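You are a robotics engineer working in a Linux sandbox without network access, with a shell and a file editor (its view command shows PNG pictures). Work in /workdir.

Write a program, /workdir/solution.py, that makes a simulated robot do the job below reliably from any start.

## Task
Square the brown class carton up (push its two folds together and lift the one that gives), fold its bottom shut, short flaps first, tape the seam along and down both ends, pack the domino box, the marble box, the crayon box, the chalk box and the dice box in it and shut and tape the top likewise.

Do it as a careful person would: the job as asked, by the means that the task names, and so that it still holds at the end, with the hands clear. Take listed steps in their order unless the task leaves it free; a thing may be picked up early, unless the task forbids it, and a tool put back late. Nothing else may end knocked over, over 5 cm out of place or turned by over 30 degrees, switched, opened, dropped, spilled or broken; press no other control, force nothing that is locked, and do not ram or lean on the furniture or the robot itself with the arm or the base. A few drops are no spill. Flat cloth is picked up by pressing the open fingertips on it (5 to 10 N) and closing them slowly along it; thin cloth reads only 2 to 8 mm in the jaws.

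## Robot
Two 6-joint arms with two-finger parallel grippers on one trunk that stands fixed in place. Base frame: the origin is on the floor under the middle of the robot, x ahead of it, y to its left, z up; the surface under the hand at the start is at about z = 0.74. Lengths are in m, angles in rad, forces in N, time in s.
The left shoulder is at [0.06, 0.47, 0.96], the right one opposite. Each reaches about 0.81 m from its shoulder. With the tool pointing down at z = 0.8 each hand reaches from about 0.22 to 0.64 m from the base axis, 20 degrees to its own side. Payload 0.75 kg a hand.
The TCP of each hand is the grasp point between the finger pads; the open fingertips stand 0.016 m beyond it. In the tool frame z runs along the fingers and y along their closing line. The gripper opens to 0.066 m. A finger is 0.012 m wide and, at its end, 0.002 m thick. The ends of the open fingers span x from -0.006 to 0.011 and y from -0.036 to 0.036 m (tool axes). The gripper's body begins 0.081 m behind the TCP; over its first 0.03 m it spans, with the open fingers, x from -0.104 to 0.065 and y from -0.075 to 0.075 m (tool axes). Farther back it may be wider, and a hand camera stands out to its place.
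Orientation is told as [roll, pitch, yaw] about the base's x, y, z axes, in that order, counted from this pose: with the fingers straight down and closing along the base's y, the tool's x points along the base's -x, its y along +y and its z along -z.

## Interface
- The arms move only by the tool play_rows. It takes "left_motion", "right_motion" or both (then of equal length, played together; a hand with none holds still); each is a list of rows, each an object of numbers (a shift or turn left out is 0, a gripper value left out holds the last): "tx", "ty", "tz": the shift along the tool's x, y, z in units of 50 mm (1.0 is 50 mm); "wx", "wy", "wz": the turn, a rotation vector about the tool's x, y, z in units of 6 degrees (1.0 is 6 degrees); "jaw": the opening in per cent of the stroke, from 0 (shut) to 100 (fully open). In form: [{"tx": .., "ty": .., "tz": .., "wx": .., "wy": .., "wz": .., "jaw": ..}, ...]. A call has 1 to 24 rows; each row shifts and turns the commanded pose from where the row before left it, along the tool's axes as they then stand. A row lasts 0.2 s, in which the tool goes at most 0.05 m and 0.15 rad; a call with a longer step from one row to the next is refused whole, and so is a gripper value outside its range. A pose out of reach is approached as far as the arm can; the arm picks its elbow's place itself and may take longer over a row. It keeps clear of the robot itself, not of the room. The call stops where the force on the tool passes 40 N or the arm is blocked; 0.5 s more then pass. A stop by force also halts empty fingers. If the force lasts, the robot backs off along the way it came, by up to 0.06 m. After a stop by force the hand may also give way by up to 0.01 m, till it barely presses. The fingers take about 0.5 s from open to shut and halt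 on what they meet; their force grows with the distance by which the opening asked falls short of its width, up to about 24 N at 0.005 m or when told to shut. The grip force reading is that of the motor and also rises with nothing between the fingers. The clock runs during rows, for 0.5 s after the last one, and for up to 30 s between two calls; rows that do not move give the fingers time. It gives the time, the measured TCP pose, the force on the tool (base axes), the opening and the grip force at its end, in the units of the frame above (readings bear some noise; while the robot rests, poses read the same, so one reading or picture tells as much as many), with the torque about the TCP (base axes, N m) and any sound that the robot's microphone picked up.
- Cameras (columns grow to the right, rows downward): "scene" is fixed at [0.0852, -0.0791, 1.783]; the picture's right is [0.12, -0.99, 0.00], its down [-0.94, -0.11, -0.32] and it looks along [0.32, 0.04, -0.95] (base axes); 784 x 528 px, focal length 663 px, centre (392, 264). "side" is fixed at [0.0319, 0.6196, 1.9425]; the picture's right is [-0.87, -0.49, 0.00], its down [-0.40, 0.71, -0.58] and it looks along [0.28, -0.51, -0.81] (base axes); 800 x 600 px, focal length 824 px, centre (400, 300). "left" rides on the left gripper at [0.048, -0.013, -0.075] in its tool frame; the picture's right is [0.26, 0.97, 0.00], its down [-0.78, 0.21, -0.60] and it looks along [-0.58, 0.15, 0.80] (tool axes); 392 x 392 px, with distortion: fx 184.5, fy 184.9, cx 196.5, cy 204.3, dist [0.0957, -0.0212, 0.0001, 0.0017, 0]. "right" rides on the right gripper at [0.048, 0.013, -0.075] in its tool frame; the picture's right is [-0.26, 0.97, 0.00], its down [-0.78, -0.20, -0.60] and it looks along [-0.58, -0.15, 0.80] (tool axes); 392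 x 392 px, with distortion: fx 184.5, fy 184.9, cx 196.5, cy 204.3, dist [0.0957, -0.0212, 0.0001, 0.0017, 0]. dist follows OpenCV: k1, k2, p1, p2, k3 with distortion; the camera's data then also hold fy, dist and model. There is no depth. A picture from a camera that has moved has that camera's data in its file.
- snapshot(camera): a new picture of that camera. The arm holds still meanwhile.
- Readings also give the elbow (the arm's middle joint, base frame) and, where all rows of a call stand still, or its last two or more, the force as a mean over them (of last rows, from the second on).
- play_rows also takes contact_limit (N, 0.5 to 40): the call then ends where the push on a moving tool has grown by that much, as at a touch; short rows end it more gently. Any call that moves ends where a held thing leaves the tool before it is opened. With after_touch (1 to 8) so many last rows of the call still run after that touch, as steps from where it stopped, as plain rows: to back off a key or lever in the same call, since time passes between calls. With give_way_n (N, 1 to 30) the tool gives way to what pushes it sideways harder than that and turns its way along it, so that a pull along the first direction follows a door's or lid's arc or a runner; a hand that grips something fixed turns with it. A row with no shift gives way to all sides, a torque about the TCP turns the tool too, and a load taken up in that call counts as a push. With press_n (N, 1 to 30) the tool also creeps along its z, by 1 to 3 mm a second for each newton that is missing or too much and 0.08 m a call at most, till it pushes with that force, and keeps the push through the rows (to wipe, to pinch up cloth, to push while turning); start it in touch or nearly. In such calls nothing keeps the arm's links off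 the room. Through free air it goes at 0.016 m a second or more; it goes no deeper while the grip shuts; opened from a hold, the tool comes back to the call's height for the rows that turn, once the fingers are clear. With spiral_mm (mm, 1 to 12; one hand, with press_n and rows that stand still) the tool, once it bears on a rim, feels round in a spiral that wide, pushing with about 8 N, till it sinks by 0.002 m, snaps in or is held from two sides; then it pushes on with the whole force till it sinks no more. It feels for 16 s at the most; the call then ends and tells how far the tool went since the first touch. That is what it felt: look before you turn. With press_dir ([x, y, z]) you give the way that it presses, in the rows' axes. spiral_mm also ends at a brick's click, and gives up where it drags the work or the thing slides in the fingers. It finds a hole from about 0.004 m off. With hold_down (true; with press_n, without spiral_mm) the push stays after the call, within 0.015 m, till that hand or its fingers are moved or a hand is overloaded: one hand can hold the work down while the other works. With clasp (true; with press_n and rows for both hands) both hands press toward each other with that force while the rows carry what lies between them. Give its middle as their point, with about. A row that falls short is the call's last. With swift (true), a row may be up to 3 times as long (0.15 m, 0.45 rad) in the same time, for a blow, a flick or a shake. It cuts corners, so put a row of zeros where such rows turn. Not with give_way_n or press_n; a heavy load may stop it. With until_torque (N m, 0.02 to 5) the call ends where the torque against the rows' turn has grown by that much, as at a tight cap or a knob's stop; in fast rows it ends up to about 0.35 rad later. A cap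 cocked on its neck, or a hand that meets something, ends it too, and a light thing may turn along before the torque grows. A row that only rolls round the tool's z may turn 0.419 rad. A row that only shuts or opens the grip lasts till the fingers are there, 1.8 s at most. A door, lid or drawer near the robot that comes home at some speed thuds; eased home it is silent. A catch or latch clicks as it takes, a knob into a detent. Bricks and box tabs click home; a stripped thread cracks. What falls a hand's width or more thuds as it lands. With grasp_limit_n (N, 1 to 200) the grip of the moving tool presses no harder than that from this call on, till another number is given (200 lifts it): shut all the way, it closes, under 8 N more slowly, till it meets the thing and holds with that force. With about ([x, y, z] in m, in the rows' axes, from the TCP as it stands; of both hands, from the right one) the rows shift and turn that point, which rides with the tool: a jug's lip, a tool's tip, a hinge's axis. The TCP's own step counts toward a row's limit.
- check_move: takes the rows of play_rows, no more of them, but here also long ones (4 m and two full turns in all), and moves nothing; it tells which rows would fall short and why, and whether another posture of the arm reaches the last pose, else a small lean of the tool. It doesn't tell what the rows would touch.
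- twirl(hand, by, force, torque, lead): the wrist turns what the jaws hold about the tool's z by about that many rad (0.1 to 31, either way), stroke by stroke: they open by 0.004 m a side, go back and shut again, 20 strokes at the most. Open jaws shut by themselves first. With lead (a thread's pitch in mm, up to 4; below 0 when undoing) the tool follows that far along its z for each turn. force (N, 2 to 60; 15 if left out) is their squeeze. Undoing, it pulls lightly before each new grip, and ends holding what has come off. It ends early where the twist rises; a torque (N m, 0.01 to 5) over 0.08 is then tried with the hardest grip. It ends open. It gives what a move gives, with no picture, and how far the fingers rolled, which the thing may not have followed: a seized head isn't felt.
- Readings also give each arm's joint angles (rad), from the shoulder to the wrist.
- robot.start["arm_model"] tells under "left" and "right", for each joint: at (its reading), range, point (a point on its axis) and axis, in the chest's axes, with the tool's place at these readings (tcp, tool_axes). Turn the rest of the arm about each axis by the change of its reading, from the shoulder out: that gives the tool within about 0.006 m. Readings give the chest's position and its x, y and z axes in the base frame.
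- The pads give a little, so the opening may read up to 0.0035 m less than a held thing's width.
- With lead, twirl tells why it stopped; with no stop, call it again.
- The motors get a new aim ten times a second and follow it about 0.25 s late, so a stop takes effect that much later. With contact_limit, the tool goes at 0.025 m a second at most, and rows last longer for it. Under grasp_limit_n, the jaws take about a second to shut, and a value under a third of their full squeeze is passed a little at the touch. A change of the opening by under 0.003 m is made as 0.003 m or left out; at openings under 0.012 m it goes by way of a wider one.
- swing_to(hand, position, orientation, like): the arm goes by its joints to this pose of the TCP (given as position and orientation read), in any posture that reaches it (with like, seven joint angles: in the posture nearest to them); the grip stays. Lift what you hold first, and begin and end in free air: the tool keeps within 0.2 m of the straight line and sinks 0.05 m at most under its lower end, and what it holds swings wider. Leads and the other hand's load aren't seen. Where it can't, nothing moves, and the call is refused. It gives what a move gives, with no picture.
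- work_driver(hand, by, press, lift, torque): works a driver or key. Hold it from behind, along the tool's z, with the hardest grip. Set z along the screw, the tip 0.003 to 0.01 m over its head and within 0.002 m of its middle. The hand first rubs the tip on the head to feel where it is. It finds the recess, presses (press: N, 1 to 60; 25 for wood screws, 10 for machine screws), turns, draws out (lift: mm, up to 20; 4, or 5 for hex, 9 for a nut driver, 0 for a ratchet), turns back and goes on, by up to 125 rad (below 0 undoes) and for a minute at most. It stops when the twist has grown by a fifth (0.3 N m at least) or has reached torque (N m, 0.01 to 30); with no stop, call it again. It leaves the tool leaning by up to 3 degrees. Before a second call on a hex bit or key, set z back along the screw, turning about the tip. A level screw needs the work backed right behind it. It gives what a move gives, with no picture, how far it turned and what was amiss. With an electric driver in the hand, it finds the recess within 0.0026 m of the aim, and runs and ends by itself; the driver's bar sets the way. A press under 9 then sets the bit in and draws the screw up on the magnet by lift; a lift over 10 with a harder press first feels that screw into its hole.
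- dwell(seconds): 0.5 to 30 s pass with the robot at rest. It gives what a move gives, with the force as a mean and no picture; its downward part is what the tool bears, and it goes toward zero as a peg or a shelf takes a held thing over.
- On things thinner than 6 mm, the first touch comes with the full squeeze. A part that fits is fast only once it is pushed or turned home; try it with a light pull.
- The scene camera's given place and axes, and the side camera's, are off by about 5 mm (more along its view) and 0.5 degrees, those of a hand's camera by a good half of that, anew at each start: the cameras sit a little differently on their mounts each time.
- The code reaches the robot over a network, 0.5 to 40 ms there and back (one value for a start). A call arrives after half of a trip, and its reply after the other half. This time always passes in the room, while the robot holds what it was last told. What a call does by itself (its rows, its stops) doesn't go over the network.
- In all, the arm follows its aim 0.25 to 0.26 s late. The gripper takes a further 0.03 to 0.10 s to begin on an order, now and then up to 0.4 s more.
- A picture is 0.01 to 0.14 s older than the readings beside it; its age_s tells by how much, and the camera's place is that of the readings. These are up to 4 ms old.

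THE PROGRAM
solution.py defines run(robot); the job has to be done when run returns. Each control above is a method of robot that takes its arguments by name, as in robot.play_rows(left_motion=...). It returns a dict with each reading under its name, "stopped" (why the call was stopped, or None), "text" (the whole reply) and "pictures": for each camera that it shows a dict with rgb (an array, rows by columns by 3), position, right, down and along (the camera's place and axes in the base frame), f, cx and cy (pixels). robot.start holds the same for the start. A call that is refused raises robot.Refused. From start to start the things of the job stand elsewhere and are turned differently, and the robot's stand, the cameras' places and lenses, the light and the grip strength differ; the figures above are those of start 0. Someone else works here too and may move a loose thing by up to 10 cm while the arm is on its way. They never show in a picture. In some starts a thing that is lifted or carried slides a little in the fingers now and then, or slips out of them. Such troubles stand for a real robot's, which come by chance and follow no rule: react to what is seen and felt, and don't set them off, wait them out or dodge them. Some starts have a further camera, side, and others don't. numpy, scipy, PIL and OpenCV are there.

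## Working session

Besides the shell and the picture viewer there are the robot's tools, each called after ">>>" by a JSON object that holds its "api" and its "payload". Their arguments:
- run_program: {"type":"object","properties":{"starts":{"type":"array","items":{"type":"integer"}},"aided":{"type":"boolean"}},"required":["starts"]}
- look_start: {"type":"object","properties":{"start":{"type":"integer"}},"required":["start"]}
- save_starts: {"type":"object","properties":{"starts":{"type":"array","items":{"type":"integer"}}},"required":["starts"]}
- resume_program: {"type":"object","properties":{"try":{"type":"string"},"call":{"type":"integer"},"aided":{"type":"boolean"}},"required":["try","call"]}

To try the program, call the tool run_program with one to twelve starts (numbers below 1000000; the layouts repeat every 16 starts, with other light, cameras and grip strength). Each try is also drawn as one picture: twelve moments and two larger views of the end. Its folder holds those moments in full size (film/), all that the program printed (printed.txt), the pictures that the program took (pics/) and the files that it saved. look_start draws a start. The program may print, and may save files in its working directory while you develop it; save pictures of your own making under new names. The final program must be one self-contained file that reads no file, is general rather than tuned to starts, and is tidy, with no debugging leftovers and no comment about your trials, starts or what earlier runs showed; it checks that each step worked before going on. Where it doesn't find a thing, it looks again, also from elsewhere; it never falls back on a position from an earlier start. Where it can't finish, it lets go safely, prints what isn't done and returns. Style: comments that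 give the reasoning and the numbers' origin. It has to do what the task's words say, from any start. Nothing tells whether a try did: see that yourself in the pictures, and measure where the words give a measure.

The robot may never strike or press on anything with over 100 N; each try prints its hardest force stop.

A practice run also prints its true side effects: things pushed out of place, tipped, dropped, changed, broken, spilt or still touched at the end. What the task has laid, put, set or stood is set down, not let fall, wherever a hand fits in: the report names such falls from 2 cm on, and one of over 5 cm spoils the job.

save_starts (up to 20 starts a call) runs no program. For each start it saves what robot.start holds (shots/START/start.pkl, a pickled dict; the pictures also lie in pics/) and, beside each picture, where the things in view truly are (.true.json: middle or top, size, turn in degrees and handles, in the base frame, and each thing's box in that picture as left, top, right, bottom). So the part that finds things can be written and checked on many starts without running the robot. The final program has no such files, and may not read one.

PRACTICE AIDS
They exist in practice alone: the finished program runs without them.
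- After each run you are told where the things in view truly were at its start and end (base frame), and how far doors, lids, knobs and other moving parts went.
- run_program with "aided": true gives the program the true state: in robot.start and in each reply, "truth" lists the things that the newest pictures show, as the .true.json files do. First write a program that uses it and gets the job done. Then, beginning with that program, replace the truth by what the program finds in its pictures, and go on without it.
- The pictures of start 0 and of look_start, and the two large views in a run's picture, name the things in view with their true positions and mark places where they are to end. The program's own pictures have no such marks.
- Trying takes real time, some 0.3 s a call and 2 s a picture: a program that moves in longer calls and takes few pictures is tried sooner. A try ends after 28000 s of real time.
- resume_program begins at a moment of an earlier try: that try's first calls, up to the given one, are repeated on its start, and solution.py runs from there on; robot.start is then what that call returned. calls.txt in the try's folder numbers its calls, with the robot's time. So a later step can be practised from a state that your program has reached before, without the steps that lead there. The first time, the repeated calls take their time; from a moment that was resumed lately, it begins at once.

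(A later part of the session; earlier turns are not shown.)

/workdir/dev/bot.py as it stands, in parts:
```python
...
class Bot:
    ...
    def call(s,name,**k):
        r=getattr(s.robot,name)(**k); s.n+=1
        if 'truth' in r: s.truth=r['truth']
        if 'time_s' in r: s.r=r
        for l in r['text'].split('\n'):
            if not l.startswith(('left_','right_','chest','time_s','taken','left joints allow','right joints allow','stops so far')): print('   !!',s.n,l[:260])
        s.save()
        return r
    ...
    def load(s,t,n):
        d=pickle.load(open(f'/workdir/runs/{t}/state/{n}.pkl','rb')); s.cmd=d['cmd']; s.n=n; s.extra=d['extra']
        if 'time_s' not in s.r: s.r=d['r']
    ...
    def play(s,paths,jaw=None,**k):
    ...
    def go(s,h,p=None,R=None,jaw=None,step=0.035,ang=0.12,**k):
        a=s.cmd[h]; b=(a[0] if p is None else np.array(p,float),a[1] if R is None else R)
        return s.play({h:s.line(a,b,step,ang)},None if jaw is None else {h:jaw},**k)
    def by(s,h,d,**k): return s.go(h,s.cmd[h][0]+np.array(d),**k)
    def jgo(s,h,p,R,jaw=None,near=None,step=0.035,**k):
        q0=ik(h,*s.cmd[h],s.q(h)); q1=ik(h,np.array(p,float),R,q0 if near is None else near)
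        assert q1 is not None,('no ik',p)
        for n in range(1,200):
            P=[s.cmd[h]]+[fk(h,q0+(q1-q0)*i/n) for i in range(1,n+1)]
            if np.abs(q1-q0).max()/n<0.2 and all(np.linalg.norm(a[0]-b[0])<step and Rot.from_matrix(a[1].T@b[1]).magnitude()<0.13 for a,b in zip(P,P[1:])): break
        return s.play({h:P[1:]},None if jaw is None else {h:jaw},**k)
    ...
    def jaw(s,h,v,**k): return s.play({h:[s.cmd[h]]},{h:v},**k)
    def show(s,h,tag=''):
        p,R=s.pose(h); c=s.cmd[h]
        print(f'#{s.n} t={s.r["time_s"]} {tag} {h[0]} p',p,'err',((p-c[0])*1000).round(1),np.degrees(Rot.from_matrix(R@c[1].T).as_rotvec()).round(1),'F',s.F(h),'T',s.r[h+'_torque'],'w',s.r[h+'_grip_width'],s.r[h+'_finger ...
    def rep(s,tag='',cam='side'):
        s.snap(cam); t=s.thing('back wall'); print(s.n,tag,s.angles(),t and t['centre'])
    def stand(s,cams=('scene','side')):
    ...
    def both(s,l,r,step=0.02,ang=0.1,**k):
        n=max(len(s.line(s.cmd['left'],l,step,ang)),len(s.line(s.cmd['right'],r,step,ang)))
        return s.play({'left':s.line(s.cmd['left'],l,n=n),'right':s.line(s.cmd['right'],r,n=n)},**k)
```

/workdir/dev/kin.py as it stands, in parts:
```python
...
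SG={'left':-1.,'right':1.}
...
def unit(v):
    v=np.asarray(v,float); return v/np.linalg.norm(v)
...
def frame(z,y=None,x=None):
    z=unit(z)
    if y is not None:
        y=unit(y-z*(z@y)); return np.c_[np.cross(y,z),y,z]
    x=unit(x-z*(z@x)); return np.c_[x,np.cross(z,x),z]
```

>>> {"api": "resume_program", "payload": {"try": "013_start0", "call": 122, "aided": true}}

```text
start 0: the program ran to its end; ended at 179 s after 24 calls; force stops 0; side effects: class carton front bottom is still touched; picture: runs/014_start0/film.png
truly, at the start (base frame, m): brown class carton middle [0.387, -0.092, 0.742], turned -76.0 degrees; domino box middle [0.543, 0.148, 0.767], turned 0.0 degrees; brown class carton inside top [0.344, -0.103, 0.828], turned -76.0 degrees; marble box middle [0.41, 0.13, 0.768], turned -7.0 degrees; crayon box middle [0.422, 0.299, 0.763], turned -5.0 degrees; chalk box middle [0.549, 0.248, 0.762], turned 2.0 degrees; dice box middle [0.419, 0.213, 0.765], turned -1.0 degrees; brown class carton left bottom flap middle [0.292, -0.079, 0.749], turned to 0.0 degrees (shut 90.0, open 0.0); brown class carton front bottom flap middle [0.296, -0.114, 0.742], turned to 0.0 degrees (shut 90.0, open 0.0); brown class carton left wall middle [0.379, -0.058, 0.749], turned to 2.0 degrees (shut 90.0, open 0.0); goods board middle [0.485, 0.211, 0.744], turned -93.0 degrees; brown class carton back bottom flap middle [0.337, -0.279, 0.752], turned to 0.0 degrees (shut 90.0, open 0.0); brown class carton back wall middle [0.428, -0.257, 0.752], turned to 178.0 degrees (shut 90.0, open 0.0); brown class carton left top flap middle [0.466, -0.036, 0.749], turned to 0.0 degrees (shut 90.0, open 0.0); brown class carton front top flap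 middle [0.479, -0.07, 0.742], turned to 0.0 degrees (shut 90.0, open 0.0); brown class carton back top flap middle [0.519, -0.234, 0.752], turned to 0.0 degrees (shut 90.0, open 0.0)
truly, at the end (base frame, m): brown class carton middle [0.294, -0.153, 0.876], turned -88.0 degrees; domino box middle [0.543, 0.148, 0.767], turned 0.0 degrees; brown class carton inside top [0.381, -0.149, 0.921], turned -88.0 degrees; marble box middle [0.4, 0.163, 0.768], turned -19.0 degrees; crayon box middle [0.422, 0.299, 0.763], turned -5.0 degrees; chalk box middle [0.549, 0.248, 0.762], turned 2.0 degrees; dice box middle [0.42, 0.216, 0.765], turned -5.0 degrees; brown class carton right bottom flap middle [0.385, -0.29, 0.965], turned to -14.4 degrees (shut 90.0, open 0.0); brown class carton front bottom flap middle [0.293, -0.153, 0.97], turned to -1.5 degrees (shut 90.0, open 0.0); brown class carton left bottom flap middle [0.376, -0.036, 0.966], turned to 0.0 degrees (shut 90.0, open 0.0); brown class carton right wall middle [0.386, -0.28, 0.876], turned to 83.9 degrees (shut 90.0, open 0.0); brown class carton left wall middle [0.376, -0.036, 0.876], turned to 83.9 degrees (shut 90.0, open 0.0); brown class carton back bottom flap middle [0.467, -0.163, 0.97], turned to 0.1 degrees (shut 90.0, open 0.0); brown class carton front top flap middle [0.293, -0.153, 0.783], turned to -1.1 degrees (shut 90.0, open 0.0); brown class carton left top flap middle [0.376, -0.036, 0.787], turned to 0.0 degrees (shut 90.0, open 0.0); brown class carton right top flap middle [0.386, -0.28, 0.787], turned to -0.0 degrees (shut 90.0, open 0.0)
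truly, parts that move: brown class carton left bottom flap turns from 90 (shut) to 0 (open) degrees: 0 at the start, -5 to 1.1 on the way, 0 at the end; brown class carton front bottom flap turns from 90 (shut) to 0 (open) degrees: 0 at the start, -1.9 to 1 on the way, -1.5 at the end; brown class carton left wall turns from 90 (shut) to 0 (open) degrees: 2 at the start, 2 to 135 on the way, 83.9 at the end; brown class carton back bottom flap turns from 90 (shut) to 0 (open) degrees: 0 at the start, -0.4 to 2.2 on the way, 0.1 at the end; brown class carton back wall turns from 90 (shut) to 0 (open) degrees: 178 at the start, 45 to 178 on the way, 94.3 at the end; brown class carton left top flap turns from 90 (shut) to 0 (open) degrees: 0 at the start, 0 to 0 on the way, 0 at the end; brown class carton front top flap turns from 90 (shut) to 0 (open) degrees: 0 at the start, -1.3 to 2.9 on the way, -1.1 at the end; brown class carton back top flap turns from 90 (shut) to 0 (open) degrees: 0 at the start, -0.3 to 1.8 on the way, 1.5 at the end
127  bbf=0.1 btf=1.5 bw=89.1 fbf=-1.5 ftf=2.9 lbf=0 lw=90.9 rbf=0.1 rw=90.9 [0.465, -0.146, 0.877]
130  bbf=0.1 bw=91.4 fbf=-1.5 ftf=1.4 lbf=0 ltf=0 lw=88.6 rbf=0.1 rw=88.6 [0.461, -0.147, 0.879]
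132  bbf=0.1 bw=91.4 fbf=-1.9 ftf=1.4 lbf=0 ltf=0 lw=88.6 rbf=0.1 rw=88.6 [0.461, -0.147, 0.879]
135 m [ 0.378 -0.153] L,W 0.2431 0.174 yaw -88.1 bbf=0.1 bw=91.4 fbf=-1 ftf=0.6 lbf=0 ltf=0 lw=88.6 rbf=0.1 rw=88.6
140 -20 bbf=0.1 bw=90.4 fbf=-1.3 ftf=-0.5 lbf=0 lw=89.6 rbf=-17.6 rtf=-0 rw=89.6 [0.466, -0.147, 0.876]
#140 t=175.4  r p [ 0.382 -0.293  0.981] err [-0.4  1.  -1.9] [-0.4  0.2  0.8] F [-0.1 -0.9  6.8] T [-0.32, -0.05, 0.17] w 0.003 24.2
142 -40 bbf=0.1 bw=91.6 fbf=-1.5 ftf=-1.3 lbf=0 lw=88.4 rbf=-36.1 rtf=-0 rw=88.4 [0.468, -0.15, 0.876]
#142 t=176.6  r p [ 0.381 -0.31   0.97 ] err [-1.3  2.3 -1.8] [-0.7 -0.2  0.2] F [-1.  -0.3  1.5] T [-0.35, 0.14, 0.16] w 0.003 23.9
144  bbf=0.1 bw=94.3 fbf=-1.5 ftf=-1.2 lbf=0 lw=85.7 rbf=-14.2 rtf=-0 rw=85.7 [0.468, -0.158, 0.876]
146  bbf=0.1 fbf=-1.5 ftf=-1.1 lbf=0 ltf=0 lw=83.9 rbf=-14.4 rtf=-0 rw=83.9 None
```

```bash
cd /workdir; cat > solution.py <<'EOF'
import sys; sys.path.insert(0,'/workdir/dev')
from bot import *
def run(robot):
    b=Bot(robot); b.load('014_start0',146); h='right'
    m,u,d,th=b.stand()
    hg=m+0.1215*u+Z*0.924; out=unit(np.cross(d,Z))
    R=frame(-Z-0.15*out,x=-out)
    def fp(a,r=0.06):
        a=np.radians(a); e=Z*np.cos(a)-out*np.sin(a); nn=out*np.cos(a)+Z*np.sin(a)
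        return hg+e*r+nn*0.006-R[:,2]*0.016
    b.by(h,out*0.05+Z*0.02,jaw=0); b.jgo(h,fp(-25)+out*0.02,R)
    def arc(a0,a1):
        b.play({h:[(fp(a),R) for a in np.linspace(a0,a1,int(abs(a1-a0)/10)+2)]})
    b.go(h,fp(-20)); arc(-20,30); b.rep(30); b.show(h); arc(30,60); b.rep(60); b.show(h)
    arc(60,90); b.rep(90); b.show(h)
    arc(90,30); b.rep('back'); arc(30,90); arc(90,110); b.rep(110); b.show(h); arc(110,30); b.rep('back')
    arc(30,130); b.rep(130); b.show(h); arc(130,40); b.rep('back'); b.call('dwell',seconds=20); b.rep()
EOF
```

```text
(no output)
```

>>> {"api": "resume_program", "payload": {"try": "014_start0", "call": 146, "aided": true}}

```text
start 0: the program ran to its end; ended at 224 s after 24 calls; force stops 1, the hardest at 41 N; side effects: class carton front bottom is still touched; class carton right bottom is still touched; picture: runs/015_start0/film.png
truly, at the start (base frame, m): brown class carton middle [0.387, -0.092, 0.742], turned -76.0 degrees; domino box middle [0.543, 0.148, 0.767], turned 0.0 degrees; brown class carton inside top [0.344, -0.103, 0.828], turned -76.0 degrees; marble box middle [0.41, 0.13, 0.768], turned -7.0 degrees; crayon box middle [0.422, 0.299, 0.763], turned -5.0 degrees; chalk box middle [0.549, 0.248, 0.762], turned 2.0 degrees; dice box middle [0.419, 0.213, 0.765], turned -1.0 degrees; brown class carton left bottom flap middle [0.292, -0.079, 0.749], turned to 0.0 degrees (shut 90.0, open 0.0); brown class carton front bottom flap middle [0.296, -0.114, 0.742], turned to 0.0 degrees (shut 90.0, open 0.0); brown class carton left wall middle [0.379, -0.058, 0.749], turned to 2.0 degrees (shut 90.0, open 0.0); goods board middle [0.485, 0.211, 0.744], turned -93.0 degrees;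 brown class carton back bottom flap middle [0.337, -0.279, 0.752], turned to 0.0 degrees (shut 90.0, open 0.0); brown class carton back wall middle [0.428, -0.257, 0.752], turned to 178.0 degrees (shut 90.0, open 0.0); brown class carton left top flap middle [0.466, -0.036, 0.749], turned to 0.0 degrees (shut 90.0, open 0.0); brown class carton front top flap middle [0.479, -0.07, 0.742], turned to 0.0 degrees (shut 90.0, open 0.0); brown class carton back top flap middle [0.519, -0.234, 0.752], turned to 0.0 degrees (shut 90.0, open 0.0)
truly, at the end (base frame, m): brown class carton middle [0.289, -0.153, 0.877], turned -89.0 degrees; domino box middle [0.543, 0.148, 0.767], turned 0.0 degrees; brown class carton inside top [0.375, -0.152, 0.923], turned -89.0 degrees; marble box middle [0.4, 0.163, 0.768], turned -19.0 degrees; crayon box middle [0.422, 0.299, 0.763], turned -5.0 degrees; chalk box middle [0.549, 0.248, 0.762], turned 2.0 degrees; dice box middle [0.42, 0.216, 0.765], turned -5.0 degrees; brown class carton right bottom flap middle [0.366, -0.235, 0.968], turned to 4.8 degrees (shut 90.0, open 0.0); brown class carton front bottom flap middle [0.286, -0.153, 0.97], turned to -1.2 degrees (shut 90.0, open 0.0); brown class carton right wall middle [0.37, -0.238, 0.878], turned to 114.7 degrees (shut 90.0, open 0.0); brown class carton left bottom flap middle [0.364, 0.005, 0.968], turned to 0.0 degrees (shut 90.0, open 0.0); brown class carton back bottom flap middle [0.445, -0.08, 0.974], turned to 0.1 degrees (shut 90.0, open 0.0); brown class carton left wall middle [0.366, 0.005, 0.878], turned to 114.7 degrees (shut 90.0, open 0.0); brown class carton right top flap middle [0.372, -0.238, 0.789], turned to -0.0 degrees (shut 90.0, open 0.0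); brown class carton back wall middle [0.447, -0.08, 0.88], turned to 65.3 degrees (shut 90.0, open 0.0); brown class carton front top flap middle [0.292, -0.153, 0.783], turned to 0.9 degrees (shut 90.0, open 0.0)
truly, parts that move: brown class carton left bottom flap turns from 90 (shut) to 0 (open) degrees: 0 at the start, 0 to 0.5 on the way, 0 at the end; brown class carton front bottom flap turns from 90 (shut) to 0 (open) degrees: 0 at the start, -7.3 to 1 on the way, -1.2 at the end; brown class carton left wall turns from 90 (shut) to 0 (open) degrees: 2 at the start, 2 to 135 on the way, 114.7 at the end; brown class carton back bottom flap turns from 90 (shut) to 0 (open) degrees: 0 at the start, 0 to 2.2 on the way, 0.1 at the end; brown class carton back wall turns from 90 (shut) to 0 (open) degrees: 178 at the start, 45 to 178 on the way, 65.3 at the end; brown class carton left top flap turns from 90 (shut) to 0 (open) degrees: 0 at the start, 0 to 0 on the way, 0 at the end; brown class carton front top flap turns from 90 (shut) to 0 (open) degrees: 0 at the start, -2.2 to 2.9 on the way, 0.9 at the end; brown class carton back top flap turns from 90 (shut) to 0 (open) degrees: 0 at the start, 0 to 1.5 on the way, 1.5 at the end
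148 m [ 0.381 -0.158] L,W 0.2442 0.1723 yaw -87.7 bbf=0.1 fbf=-1.5 ftf=-1.1 lbf=0 ltf=0 lw=83.9 rbf=-14.4 rtf=-0 rw=83.9
153 30 bbf=0.1 bw=78.1 fbf=-1.5 ftf=-0.8 lbf=0 lw=101.9 rbf=6.8 rtf=-0 rw=101.9 [0.463, -0.109, 0.877]
#153 t=186.4  r p [ 0.385 -0.262  0.99 ] err [-2.  -5.4 -4.7] [-0.4  0.5 -0.7] F [-1.5 -2.6  0.8] T [0.02, 0.04, 0.02] w 0.0 18.2
155 60 bbf=0.1 bw=68.4 fbf=-2.5 ftf=-1.3 lbf=0 lw=111.6 rbf=11.6 rtf=-0 rw=111.6 [0.454, -0.081, 0.876]
#155 t=188.0  r p [ 0.393 -0.242  0.973] err [ 4.2 -9.1 -1.9] [-0.6  0.  -1.3] F [-1.  -5.7  3.2] T [0.12, 0.13, 0.09] w 0.0 17.9
157 90 bbf=0.1 bw=62.3 fbf=-5.8 ftf=-2.2 lbf=0 lw=117.7 rbf=15.7 rtf=-0 rw=117.7 [0.448, -0.065, 0.876]
#157 t=189.6  r p [ 0.401 -0.232  0.951] err [11.5 -9.9  5.1] [-0.  -1.  -1.9] F [ 2.8 -4.1  5. ] T [0.28, 0.27, 0.07] w 0.0 18.2
159 back bbf=0.1 bw=71.2 fbf=-1.3 ftf=0.9 lbf=0 lw=108.8 rbf=4.4 rtf=-0 rw=108.8 [0.454, -0.092, 0.878]
162 110 bbf=0.1 bw=56.1 fbf=-5.1 ftf=0.2 lbf=0 lw=123.9 rbf=11.9 rtf=-0 rw=123.9 [0.436, -0.051, 0.876]
#162 t=195.2  r p [ 0.399 -0.23   0.933] err [ 9.4 -6.3  8.3] [ 0.4 -1.1 -0.9] F [ 4.  -5.1 17.8] T [0.22, 1.32, 0.47] w 0.0 17.9
164 back bbf=0.1 bw=70.6 fbf=-1 ftf=1.1 lbf=0 lw=109.4 rbf=4.2 rtf=-0 rw=109.4 [0.453, -0.092, 0.879]
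   !! 165 stopped in row 12 (right hand): the force on the tool passed its limit at 41 N (the readings are from after the stop); the commanded pose is now the measured one
166 130 bbf=0.1 bw=55.9 fbf=-7.3 ftf=-0.5 lbf=0 lw=124.1 rbf=15.4 rtf=-0 rw=124.1 [0.437, -0.051, 0.876]
#166 t=201.0  r p [ 0.4   -0.226  0.933] err [0. 0. 0.] [0. 0. 0.] F [ 1.5 -0.4  4.9] T [-0.02, 0.43, -0.04] w 0.0 0.1
168 back bbf=0.1 bw=64.3 fbf=-1.2 ftf=0.9 lbf=0 lw=115.7 rbf=4.9 rtf=-0 rw=115.7 [0.445, -0.079, 0.88]
170  bbf=0.1 bw=65.3 fbf=-1.2 ftf=0.9 lbf=0 lw=114.7 rbf=4.8 rtf=-0 rw=114.7 [0.447, -0.08, 0.88]
```

```bash
cd /workdir; cat > solution.py <<'EOF'
import sys; sys.path.insert(0,'/workdir/dev')
from bot import *
def run(robot):
    b=Bot(robot); b.load('014_start0',146)
    b.jaw('left',100); b.by('left',-b.cmd['left'][1][:,2]*0.09,jaw=100); b.by('left',Y*0.05+X*0.05,jaw=0)
    m,u,d,th=b.stand()
    nn=unit(np.cross(d,Z)); out={'right':nn,'left':-nn}; hg={h:m+SG[h]*0.1215*u+Z*0.924 for h in H}
    R={'right':frame(-Z-0.45*nn,x=-nn),'left':frame(-Z+0.6*nn,x=-nn)}
    def fp(h,a,r=0.052):
        a=np.radians(a); e=Z*np.cos(a)-out[h]*np.sin(a); n=out[h]*np.cos(a)+Z*np.sin(a)
        return hg[h]+e*r+n*0.005-R[h][:,2]*0.016,R[h]
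    b.by('right',nn*0.05+Z*0.02,jaw=0)
    for h in H: b.jgo(h,fp(h,-25)[0]+out[h]*0.02,R[h])
    def arc(a0,a1):
        b.play({h:[fp(h,a) for a in np.linspace(a0,a1,int(abs(a1-a0)/8)+2)] for h in H})
    def sh(t): b.rep(t); b.show('left'); b.show('right')
    b.both(fp('left',-20),fp('right',-20)); arc(-20,30); sh(30); arc(30,60); sh(60)
    arc(60,90); sh(90)
    arc(90,30); b.rep('back'); arc(30,90); arc(90,110); sh(110); arc(110,30); b.rep('back')
    arc(30,130); sh(130); arc(130,40); b.rep('back'); b.call('dwell',seconds=20); b.rep()
EOF
```

```text
(no output)
```

>>> {"api": "resume_program", "payload": {"try": "014_start0", "call": 146, "aided": true}}

```text
start 0: the program ran to its end; ended at 231 s after 28 calls; force stops 0; side effects: class carton left bottom is still touched; class carton back bottom is still touched; class carton right bottom is still touched; class carton front bottom is still touched; picture: runs/016_start0/film.png
truly, at the start (base frame, m): brown class carton middle [0.387, -0.092, 0.742], turned -76.0 degrees; domino box middle [0.543, 0.148, 0.767], turned 0.0 degrees; brown class carton inside top [0.344, -0.103, 0.828], turned -76.0 degrees; marble box middle [0.41, 0.13, 0.768], turned -7.0 degrees; crayon box middle [0.422, 0.299, 0.763], turned -5.0 degrees; chalk box middle [0.549, 0.248, 0.762], turned 2.0 degrees; dice box middle [0.419, 0.213, 0.765], turned -1.0 degrees; brown class carton left bottom flap middle [0.292, -0.079, 0.749], turned to 0.0 degrees (shut 90.0, open 0.0); brown class carton front bottom flap middle [0.296, -0.114, 0.742], turned to 0.0 degrees (shut 90.0, open 0.0); brown class carton left wall middle [0.379, -0.058, 0.749], turned to 2.0 degrees (shut 90.0, open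 0.0); goods board middle [0.485, 0.211, 0.744], turned -93.0 degrees; brown class carton back bottom flap middle [0.337, -0.279, 0.752], turned to 0.0 degrees (shut 90.0, open 0.0); brown class carton back wall middle [0.428, -0.257, 0.752], turned to 178.0 degrees (shut 90.0, open 0.0); brown class carton left top flap middle [0.466, -0.036, 0.749], turned to 0.0 degrees (shut 90.0, open 0.0); brown class carton front top flap middle [0.479, -0.07, 0.742], turned to 0.0 degrees (shut 90.0, open 0.0); brown class carton back top flap middle [0.519, -0.234, 0.752], turned to 0.0 degrees (shut 90.0, open 0.0)
truly, at the end (base frame, m): brown class carton middle [0.295, -0.162, 0.879], turned -38.0 degrees; domino box middle [0.543, 0.148, 0.767], turned 0.0 degrees; brown class carton inside top [0.348, -0.097, 0.928], turned -38.0 degrees; marble box middle [0.4, 0.163, 0.768], turned -19.0 degrees; crayon box middle [0.422, 0.299, 0.763], turned -5.0 degrees; chalk box middle [0.549, 0.248, 0.762], turned 2.0 degrees; dice box middle [0.42, 0.216, 0.765], turned -5.0 degrees; brown class carton left bottom flap middle [0.286, -0.081, 0.974], turned to 1.4 degrees (shut 90.0, open 0.0); brown class carton right bottom flap middle [0.474, -0.231, 0.968], turned to 2.0 degrees (shut 90.0, open 0.0); brown class carton back bottom flap middle [0.466, -0.144, 0.976], turned to -0.9 degrees (shut 90.0, open 0.0); brown class carton front bottom flap middle [0.294, -0.167, 0.973], turned to -0.1 degrees (shut 90.0, open 0.0); brown class carton left wall middle [0.287, -0.074, 0.884], turned to 44.9 degrees (shut 90.0, open 0.0); brown class carton right wall middle [0.475, -0.227, 0.878], turned to 44.9 degrees (shut 90.0, open 0.0); brown class carton back wall middle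 [0.466, -0.14, 0.883], turned to 135.1 degrees (shut 90.0, open 0.0); brown class carton left top flap middle [0.288, -0.069, 0.794], turned to 0.0 degrees (shut 90.0, open 0.0); brown class carton right top flap middle [0.476, -0.223, 0.788], turned to -1.3 degrees (shut 90.0, open 0.0)
truly, parts that move: brown class carton left bottom flap turns from 90 (shut) to 0 (open) degrees: 0 at the start, 0 to 5.2 on the way, 1.4 at the end; brown class carton front bottom flap turns from 90 (shut) to 0 (open) degrees: 0 at the start, -1.5 to 0 on the way, -0.1 at the end; brown class carton left wall turns from 90 (shut) to 0 (open) degrees: 2 at the start, 2 to 83.9 on the way, 44.9 at the end; brown class carton back bottom flap turns from 90 (shut) to 0 (open) degrees: 0 at the start, -2.4 to 0.1 on the way, -0.9 at the end; brown class carton back wall turns from 90 (shut) to 0 (open) degrees: 178 at the start, 96.1 to 178 on the way, 135.1 at the end; brown class carton left top flap turns from 90 (shut) to 0 (open) degrees: 0 at the start, 0 to 0 on the way, 0 at the end; brown class carton front top flap turns from 90 (shut) to 0 (open) degrees: 0 at the start, -1.1 to 0 on the way, -1.1 at the end; brown class carton back top flap turns from 90 (shut) to 0 (open) degrees: 0 at the start, -0.5 to 0 on the way, -0.5 at the end
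151 m [ 0.381 -0.158] L,W 0.2442 0.1723 yaw -87.7 bbf=0.1 bw=96.1 fbf=-1.5 lbf=0 ltf=0 lw=83.9 rbf=-14.4 rtf=-0 rw=83.9
157 30 bbf=-2.4 bw=127.6 fbf=-1.5 lbf=5.2 ltf=0 lw=52.4 rbf=6.9 rtf=-0 rw=52.4 [0.442, -0.162, 0.876]
#157 t=192.1  l p [ 0.378 -0.045  0.994] err [2.3 4.6 8.9] [-0.5 -0.6  0.3] F [-2.8  4.8 -0.9] T [-0.1, -0.05, -0.01] w 0.0 18.0
#157 t=192.1  r p [ 0.384 -0.267  0.982] err [-2.5 -2.7 -4.6] [-0.2  0.6 -0.6] F [-1.7 -1.5 -0.6] T [0.01, 0.05, 0.05] w 0.0 18.6
159 60 bbf=-2.1 bw=143.9 fbf=-1.4 lbf=3.1 ltf=0 lw=36.1 rbf=4.3 rtf=-0 rw=36.1 [0.454, -0.168, 0.876]
#159 t=193.7  l p [ 0.378 -0.065  0.977] err [3.5 5.7 9.2] [-0.3 -0.5  0.2] F [-1.8  5.4  1.5] T [0.05, 0.05, 0.0] w 0.0 18.1
#159 t=193.7  r p [ 0.388 -0.246  0.966] err [-0.6 -2.4 -2.7] [-0.3  0.3 -0.5] F [-1.4 -2.2  1.4] T [-0.07, 0.04, 0.02] w 0.0 18.8
161 90 bbf=-1.5 btf=-0.5 bw=151.9 fbf=-1.3 lbf=2 lw=28.1 rbf=3 rtf=-0 rw=28.1 [0.463, -0.171, 0.876]
#161 t=195.2  l p [ 0.377 -0.077  0.956] err [ 3.3  3.  13.6] [-0.7 -0.9  0.3] F [-0.1  1.1  2.7] T [0.04, 0.02, -0.04] w 0.0 17.4
#161 t=195.2  r p [ 0.391 -0.234  0.943] err [ 2.  -0.4 -0.2] [ 0.1 -0.2 -0.7] F [ 0.1 -1.6  0.6] T [-0.06, 0.07, 0.03] w 0.0 18.8
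163 back bbf=-1.2 bw=130.8 fbf=-1.1 lbf=1.5 ltf=0 lw=49.2 rbf=2.3 rtf=-0 rw=49.2 [0.466, -0.133, 0.885]
166 110 bbf=-0.9 bw=150.9 fbf=-0.3 lbf=1.6 ltf=0 lw=29.1 rbf=2.3 rtf=-0 rw=29.1 [0.471, -0.163, 0.876]
#166 t=201.3  l p [ 0.377 -0.078  0.938] err [ 3.5  1.3 13.4] [-0.6 -1.   0.3] F [-0.2  0.4  1.4] T [0.06, 0.01, -0.02] w 0.0 17.5
#166 t=201.3  r p [ 0.394 -0.231  0.935] err [5.  4.4 9.9] [ 1.3 -1.3 -1. ] F [-1.1 -1.5 14.7] T [0.08, 0.09, 0.06] w 0.0 19.1
168 back bbf=-0.9 bw=131.3 fbf=-0.3 lbf=1.5 ltf=0 lw=48.7 rbf=2.1 rtf=-0 rw=48.7 [0.466, -0.133, 0.884]
170 130 bbf=-0.9 bw=150.9 fbf=-0.2 lbf=1.5 ltf=0 lw=29.1 rbf=2.1 rtf=-2.4 rw=29.1 [0.474, -0.159, 0.876]
#170 t=207.6  l p [ 0.379 -0.075  0.936] err [ 4.5 -3.3 27.7] [-2.4 -1.6  0.4] F [ 3.  -0.9 13.4] T [-0.01, -0.01, -0.02] w 0.0 18.0
#170 t=207.6  r p [ 0.396 -0.228  0.934] err [ 8.3 15.1 24.9] [ 3.2 -2.6 -1.2] F [-2.   0.4 31.2] T [0.34, 0.09, 0.0] w 0.0 19.0
172 back bbf=-0.9 bw=135.6 fbf=-0.2 lbf=1.4 ltf=0 lw=44.4 rbf=2 rtf=-1.3 rw=44.4 [0.467, -0.142, 0.884]
174  bbf=-0.9 bw=135.1 fbf=-0.1 lbf=1.4 ltf=0 lw=44.9 rbf=2 rtf=-1.3 rw=44.9 [0.466, -0.14, 0.883]
```

```bash
cd /workdir; python3 - <<'EOF'
s=open('solution.py').read()
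s=s.replace("X*0.05,jaw=0)","X*0.05)").replace("nn*0.05+Z*0.02,jaw=0)","nn*0.05+Z*0.02)")
s=s.replace("nn=unit(np.cross(d,Z));","nn=u;")
s=s.replace("    arc(60,90); sh(90)","    b.play({h:[b.cmd[h]] for h in H},{h:50 for h in H}); arc(60,90); sh(90)")
open('solution.py','w').write(s)
EOF
```

```text
(no output)
```

>>> {"api": "resume_program", "payload": {"try": "014_start0", "call": 146, "aided": true}}

```text
start 0: the program ran to its end; ended at 232 s after 29 calls; force stops 0; side effects: class carton back bottom is still touched; class carton front bottom is still touched; class carton left bottom is still touched; class carton right bottom is still touched; class carton does not stay where it was left; picture: runs/017_start0/film.png
truly, at the start (base frame, m): brown class carton middle [0.387, -0.092, 0.742], turned -76.0 degrees; domino box middle [0.543, 0.148, 0.767], turned 0.0 degrees; brown class carton inside top [0.344, -0.103, 0.828], turned -76.0 degrees; marble box middle [0.41, 0.13, 0.768], turned -7.0 degrees; crayon box middle [0.422, 0.299, 0.763], turned -5.0 degrees; chalk box middle [0.549, 0.248, 0.762], turned 2.0 degrees; dice box middle [0.419, 0.213, 0.765], turned -1.0 degrees; brown class carton left bottom flap middle [0.292, -0.079, 0.749], turned to 0.0 degrees (shut 90.0, open 0.0); brown class carton front bottom flap middle [0.296, -0.114, 0.742], turned to 0.0 degrees (shut 90.0, open 0.0); brown class carton left wall middle [0.379, -0.058, 0.749], turned to 2.0 degrees (shut 90.0, open 0.0); goods board middle [0.485, 0.211, 0.744], turned -93.0 degrees; brown class carton back bottom flap middle [0.337, -0.279, 0.752], turned to 0.0 degrees (shut 90.0, open 0.0); brown class carton back wall middle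 [0.428, -0.257, 0.752], turned to 178.0 degrees (shut 90.0, open 0.0); brown class carton left top flap middle [0.466, -0.036, 0.749], turned to 0.0 degrees (shut 90.0, open 0.0); brown class carton front top flap middle [0.479, -0.07, 0.742], turned to 0.0 degrees (shut 90.0, open 0.0); brown class carton back top flap middle [0.519, -0.234, 0.752], turned to 0.0 degrees (shut 90.0, open 0.0)
truly, at the end (base frame, m): brown class carton middle [0.298, -0.187, 0.888], turned -28.0 degrees; domino box middle [0.543, 0.148, 0.767], turned 0.0 degrees; brown class carton inside top [0.339, -0.109, 0.931], turned -28.0 degrees; marble box middle [0.4, 0.163, 0.768], turned -19.0 degrees; crayon box middle [0.422, 0.299, 0.763], turned -5.0 degrees; chalk box middle [0.549, 0.248, 0.762], turned 2.0 degrees; dice box middle [0.42, 0.216, 0.765], turned -5.0 degrees; brown class carton left bottom flap middle [0.274, -0.099, 0.976], turned to 1.5 degrees (shut 90.0, open 0.0); brown class carton right bottom flap middle [0.486, -0.215, 0.978], turned to 0.6 degrees (shut 90.0, open 0.0); brown class carton back bottom flap middle [0.462, -0.127, 0.98], turned to -1.1 degrees (shut 90.0, open 0.0); brown class carton front bottom flap middle [0.298, -0.185, 0.982], turned to -1.1 degrees (shut 90.0, open 0.0); brown class carton right wall middle [0.486, -0.217, 0.888], turned to 46.6 degrees (shut 90.0, open 0.0); brown class carton left wall middle [0.273, -0.1, 0.886], turned to 46.6 degrees (shut 90.0, open 0.0); brown class carton back wall middle [0.461, -0.13, 0.886], turned to 133.4 degrees (shut 90.0, open 0.0); brown class carton right top flap middle [0.486, -0.22, 0.798], turned to -1.3 degrees (shut 90.0, open 0.0); brown class carton front top flap middle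 [0.297, -0.19, 0.794], turned to -1.3 degrees (shut 90.0, open 0.0)
truly, parts that move: brown class carton left bottom flap turns from 90 (shut) to 0 (open) degrees: 0 at the start, 0 to 4.9 on the way, 1.5 at the end; brown class carton front bottom flap turns from 90 (shut) to 0 (open) degrees: 0 at the start, -1.7 to 0 on the way, -1.1 at the end; brown class carton left wall turns from 90 (shut) to 0 (open) degrees: 2 at the start, 2 to 83.9 on the way, 46.6 at the end; brown class carton back bottom flap turns from 90 (shut) to 0 (open) degrees: 0 at the start, -1.5 to 0.1 on the way, -1.1 at the end; brown class carton back wall turns from 90 (shut) to 0 (open) degrees: 178 at the start, 96.1 to 178 on the way, 133.4 at the end; brown class carton left top flap turns from 90 (shut) to 0 (open) degrees: 0 at the start, 0 to 0 on the way, 0 at the end; brown class carton front top flap turns from 90 (shut) to 0 (open) degrees: 0 at the start, -1.4 to 0 on the way, -1.3 at the end; brown class carton back top flap turns from 90 (shut) to 0 (open) degrees: 0 at the start, -0.5 to 0.1 on the way, -0.5 at the end
151 m [ 0.381 -0.158] L,W 0.2442 0.1723 yaw -87.7 bbf=0.1 bw=96.1 fbf=-1.5 lbf=0 ltf=0 lw=83.9 rbf=-14.4 rtf=-0 rw=83.9
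157 30 bbf=-1.3 bw=127.3 fbf=-1.1 lbf=4.9 ltf=0 lw=52.7 rbf=3.4 rtf=-0 rw=52.7 [0.444, -0.151, 0.876]
#157 t=191.6  l p [ 0.379 -0.045  0.993] err [2.1 4.9 7.7] [-0.4 -0.6  0.3] F [-3.4  4.2 -1.9] T [-0.05, -0.02, 0.0] w 0.0659 0.1
#157 t=191.6  r p [ 0.384 -0.267  0.982] err [-1.3 -2.5 -4.2] [-0.   0.7 -0.6] F [-1.6 -2.1  0.5] T [-0.06, 0.09, 0.01] w 0.0659 0.0
159 60 bbf=-1.4 btf=-0 bw=139.5 fbf=-1.6 lbf=4.1 lw=40.5 rbf=3.8 rtf=-0 rw=40.5 [0.439, -0.154, 0.876]
#159 t=193.1  l p [ 0.384 -0.063  0.98 ] err [ 6.9  7.8 11.7] [-0.5 -0.6  0.7] F [-1.4  5.9  3.1] T [0.06, 0.16, -0.11] w 0.0659 0.1
#159 t=193.1  r p [ 0.391 -0.251  0.968] err [ 6.1 -7.9 -0.5] [-0.1  0.1 -2. ] F [ 0.9 -3.5  1.8] T [-0.02, 0.09, -0.03] w 0.0655 0.0
162 90 bbf=-1.4 btf=-0.5 bw=150.7 fbf=-1.3 lbf=2.9 lw=29.3 rbf=2.3 rtf=-0 rw=29.3 [0.461, -0.158, 0.876]
#162 t=195.6  l p [ 0.38  -0.079  0.961] err [ 2.3  1.  17.8] [-1.1 -1.   0.3] F [-1.1  1.7  4.8] T [0.01, 0.15, -0.11] w 0.0331 0.3
#162 t=195.6  r p [ 0.388 -0.236  0.943] err [ 3.5 -1.9 -0.3] [-0.  -0.  -0.9] F [ 0.5 -0.4  0.6] T [-0.07, 0.07, 0.02] w 0.0327 0.0
164 back bbf=-1.3 bw=128.8 fbf=-1.3 ftf=-0 lbf=1.5 lw=51.2 rbf=0.9 rtf=-0 rw=51.2 [0.458, -0.128, 0.877]
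167 110 bbf=-1.3 bw=148.3 fbf=-1.1 lbf=1.5 ltf=0 lw=31.7 rbf=0.8 rtf=-0 rw=31.7 [0.468, -0.142, 0.876]
#167 t=201.7  l p [ 0.379 -0.08   0.939] err [ 1.3 -0.7 13.9] [-0.7 -1.   0. ] F [0.1 1.1 1.1] T [0.09, 0.04, -0.04] w 0.0329 0.1
#167 t=201.7  r p [ 0.389 -0.232  0.935] err [5.  3.4 9.6] [ 1.1 -1.1 -0.7] F [-0.7 -1.5 13.7] T [0.09, -0.07, -0.03] w 0.0323 0.0
169 back bbf=-1.1 bw=128.5 fbf=-1.1 ftf=-1.3 lbf=1.5 lw=51.5 rbf=0.7 rtf=-0 rw=51.5 [0.459, -0.127, 0.878]
171 130 bbf=-1.1 bw=148.9 fbf=-1.1 lbf=1.5 ltf=0 lw=31.1 rbf=0.7 rtf=-1.7 rw=31.1 [0.471, -0.139, 0.876]
#171 t=208.0  l p [ 0.381 -0.076  0.937] err [ 3.  -4.4 28.8] [-2.7 -1.3  0.8] F [ 0.9 -0.2 14.2] T [0.04, 0.22, -0.05] w 0.0329 0.0
#171 t=208.0  r p [ 0.391 -0.227  0.933] err [ 6.8 15.6 24.3] [ 3.1 -3.1  0.3] F [-3.8 -0.9 30.5] T [0.27, -0.44, -0.03] w 0.0319 0.1
173 back bbf=-1.1 bw=134.7 fbf=-1.1 ftf=-1.4 lbf=1.4 lw=45.3 rbf=0.7 rtf=-1.4 rw=45.3 [0.462, -0.133, 0.899]
175  bbf=-1.1 bw=133.4 fbf=-1.1 ftf=-1.3 lbf=1.5 lw=46.6 rbf=0.6 rtf=-1.3 rw=46.6 [0.461, -0.13, 0.886]
```

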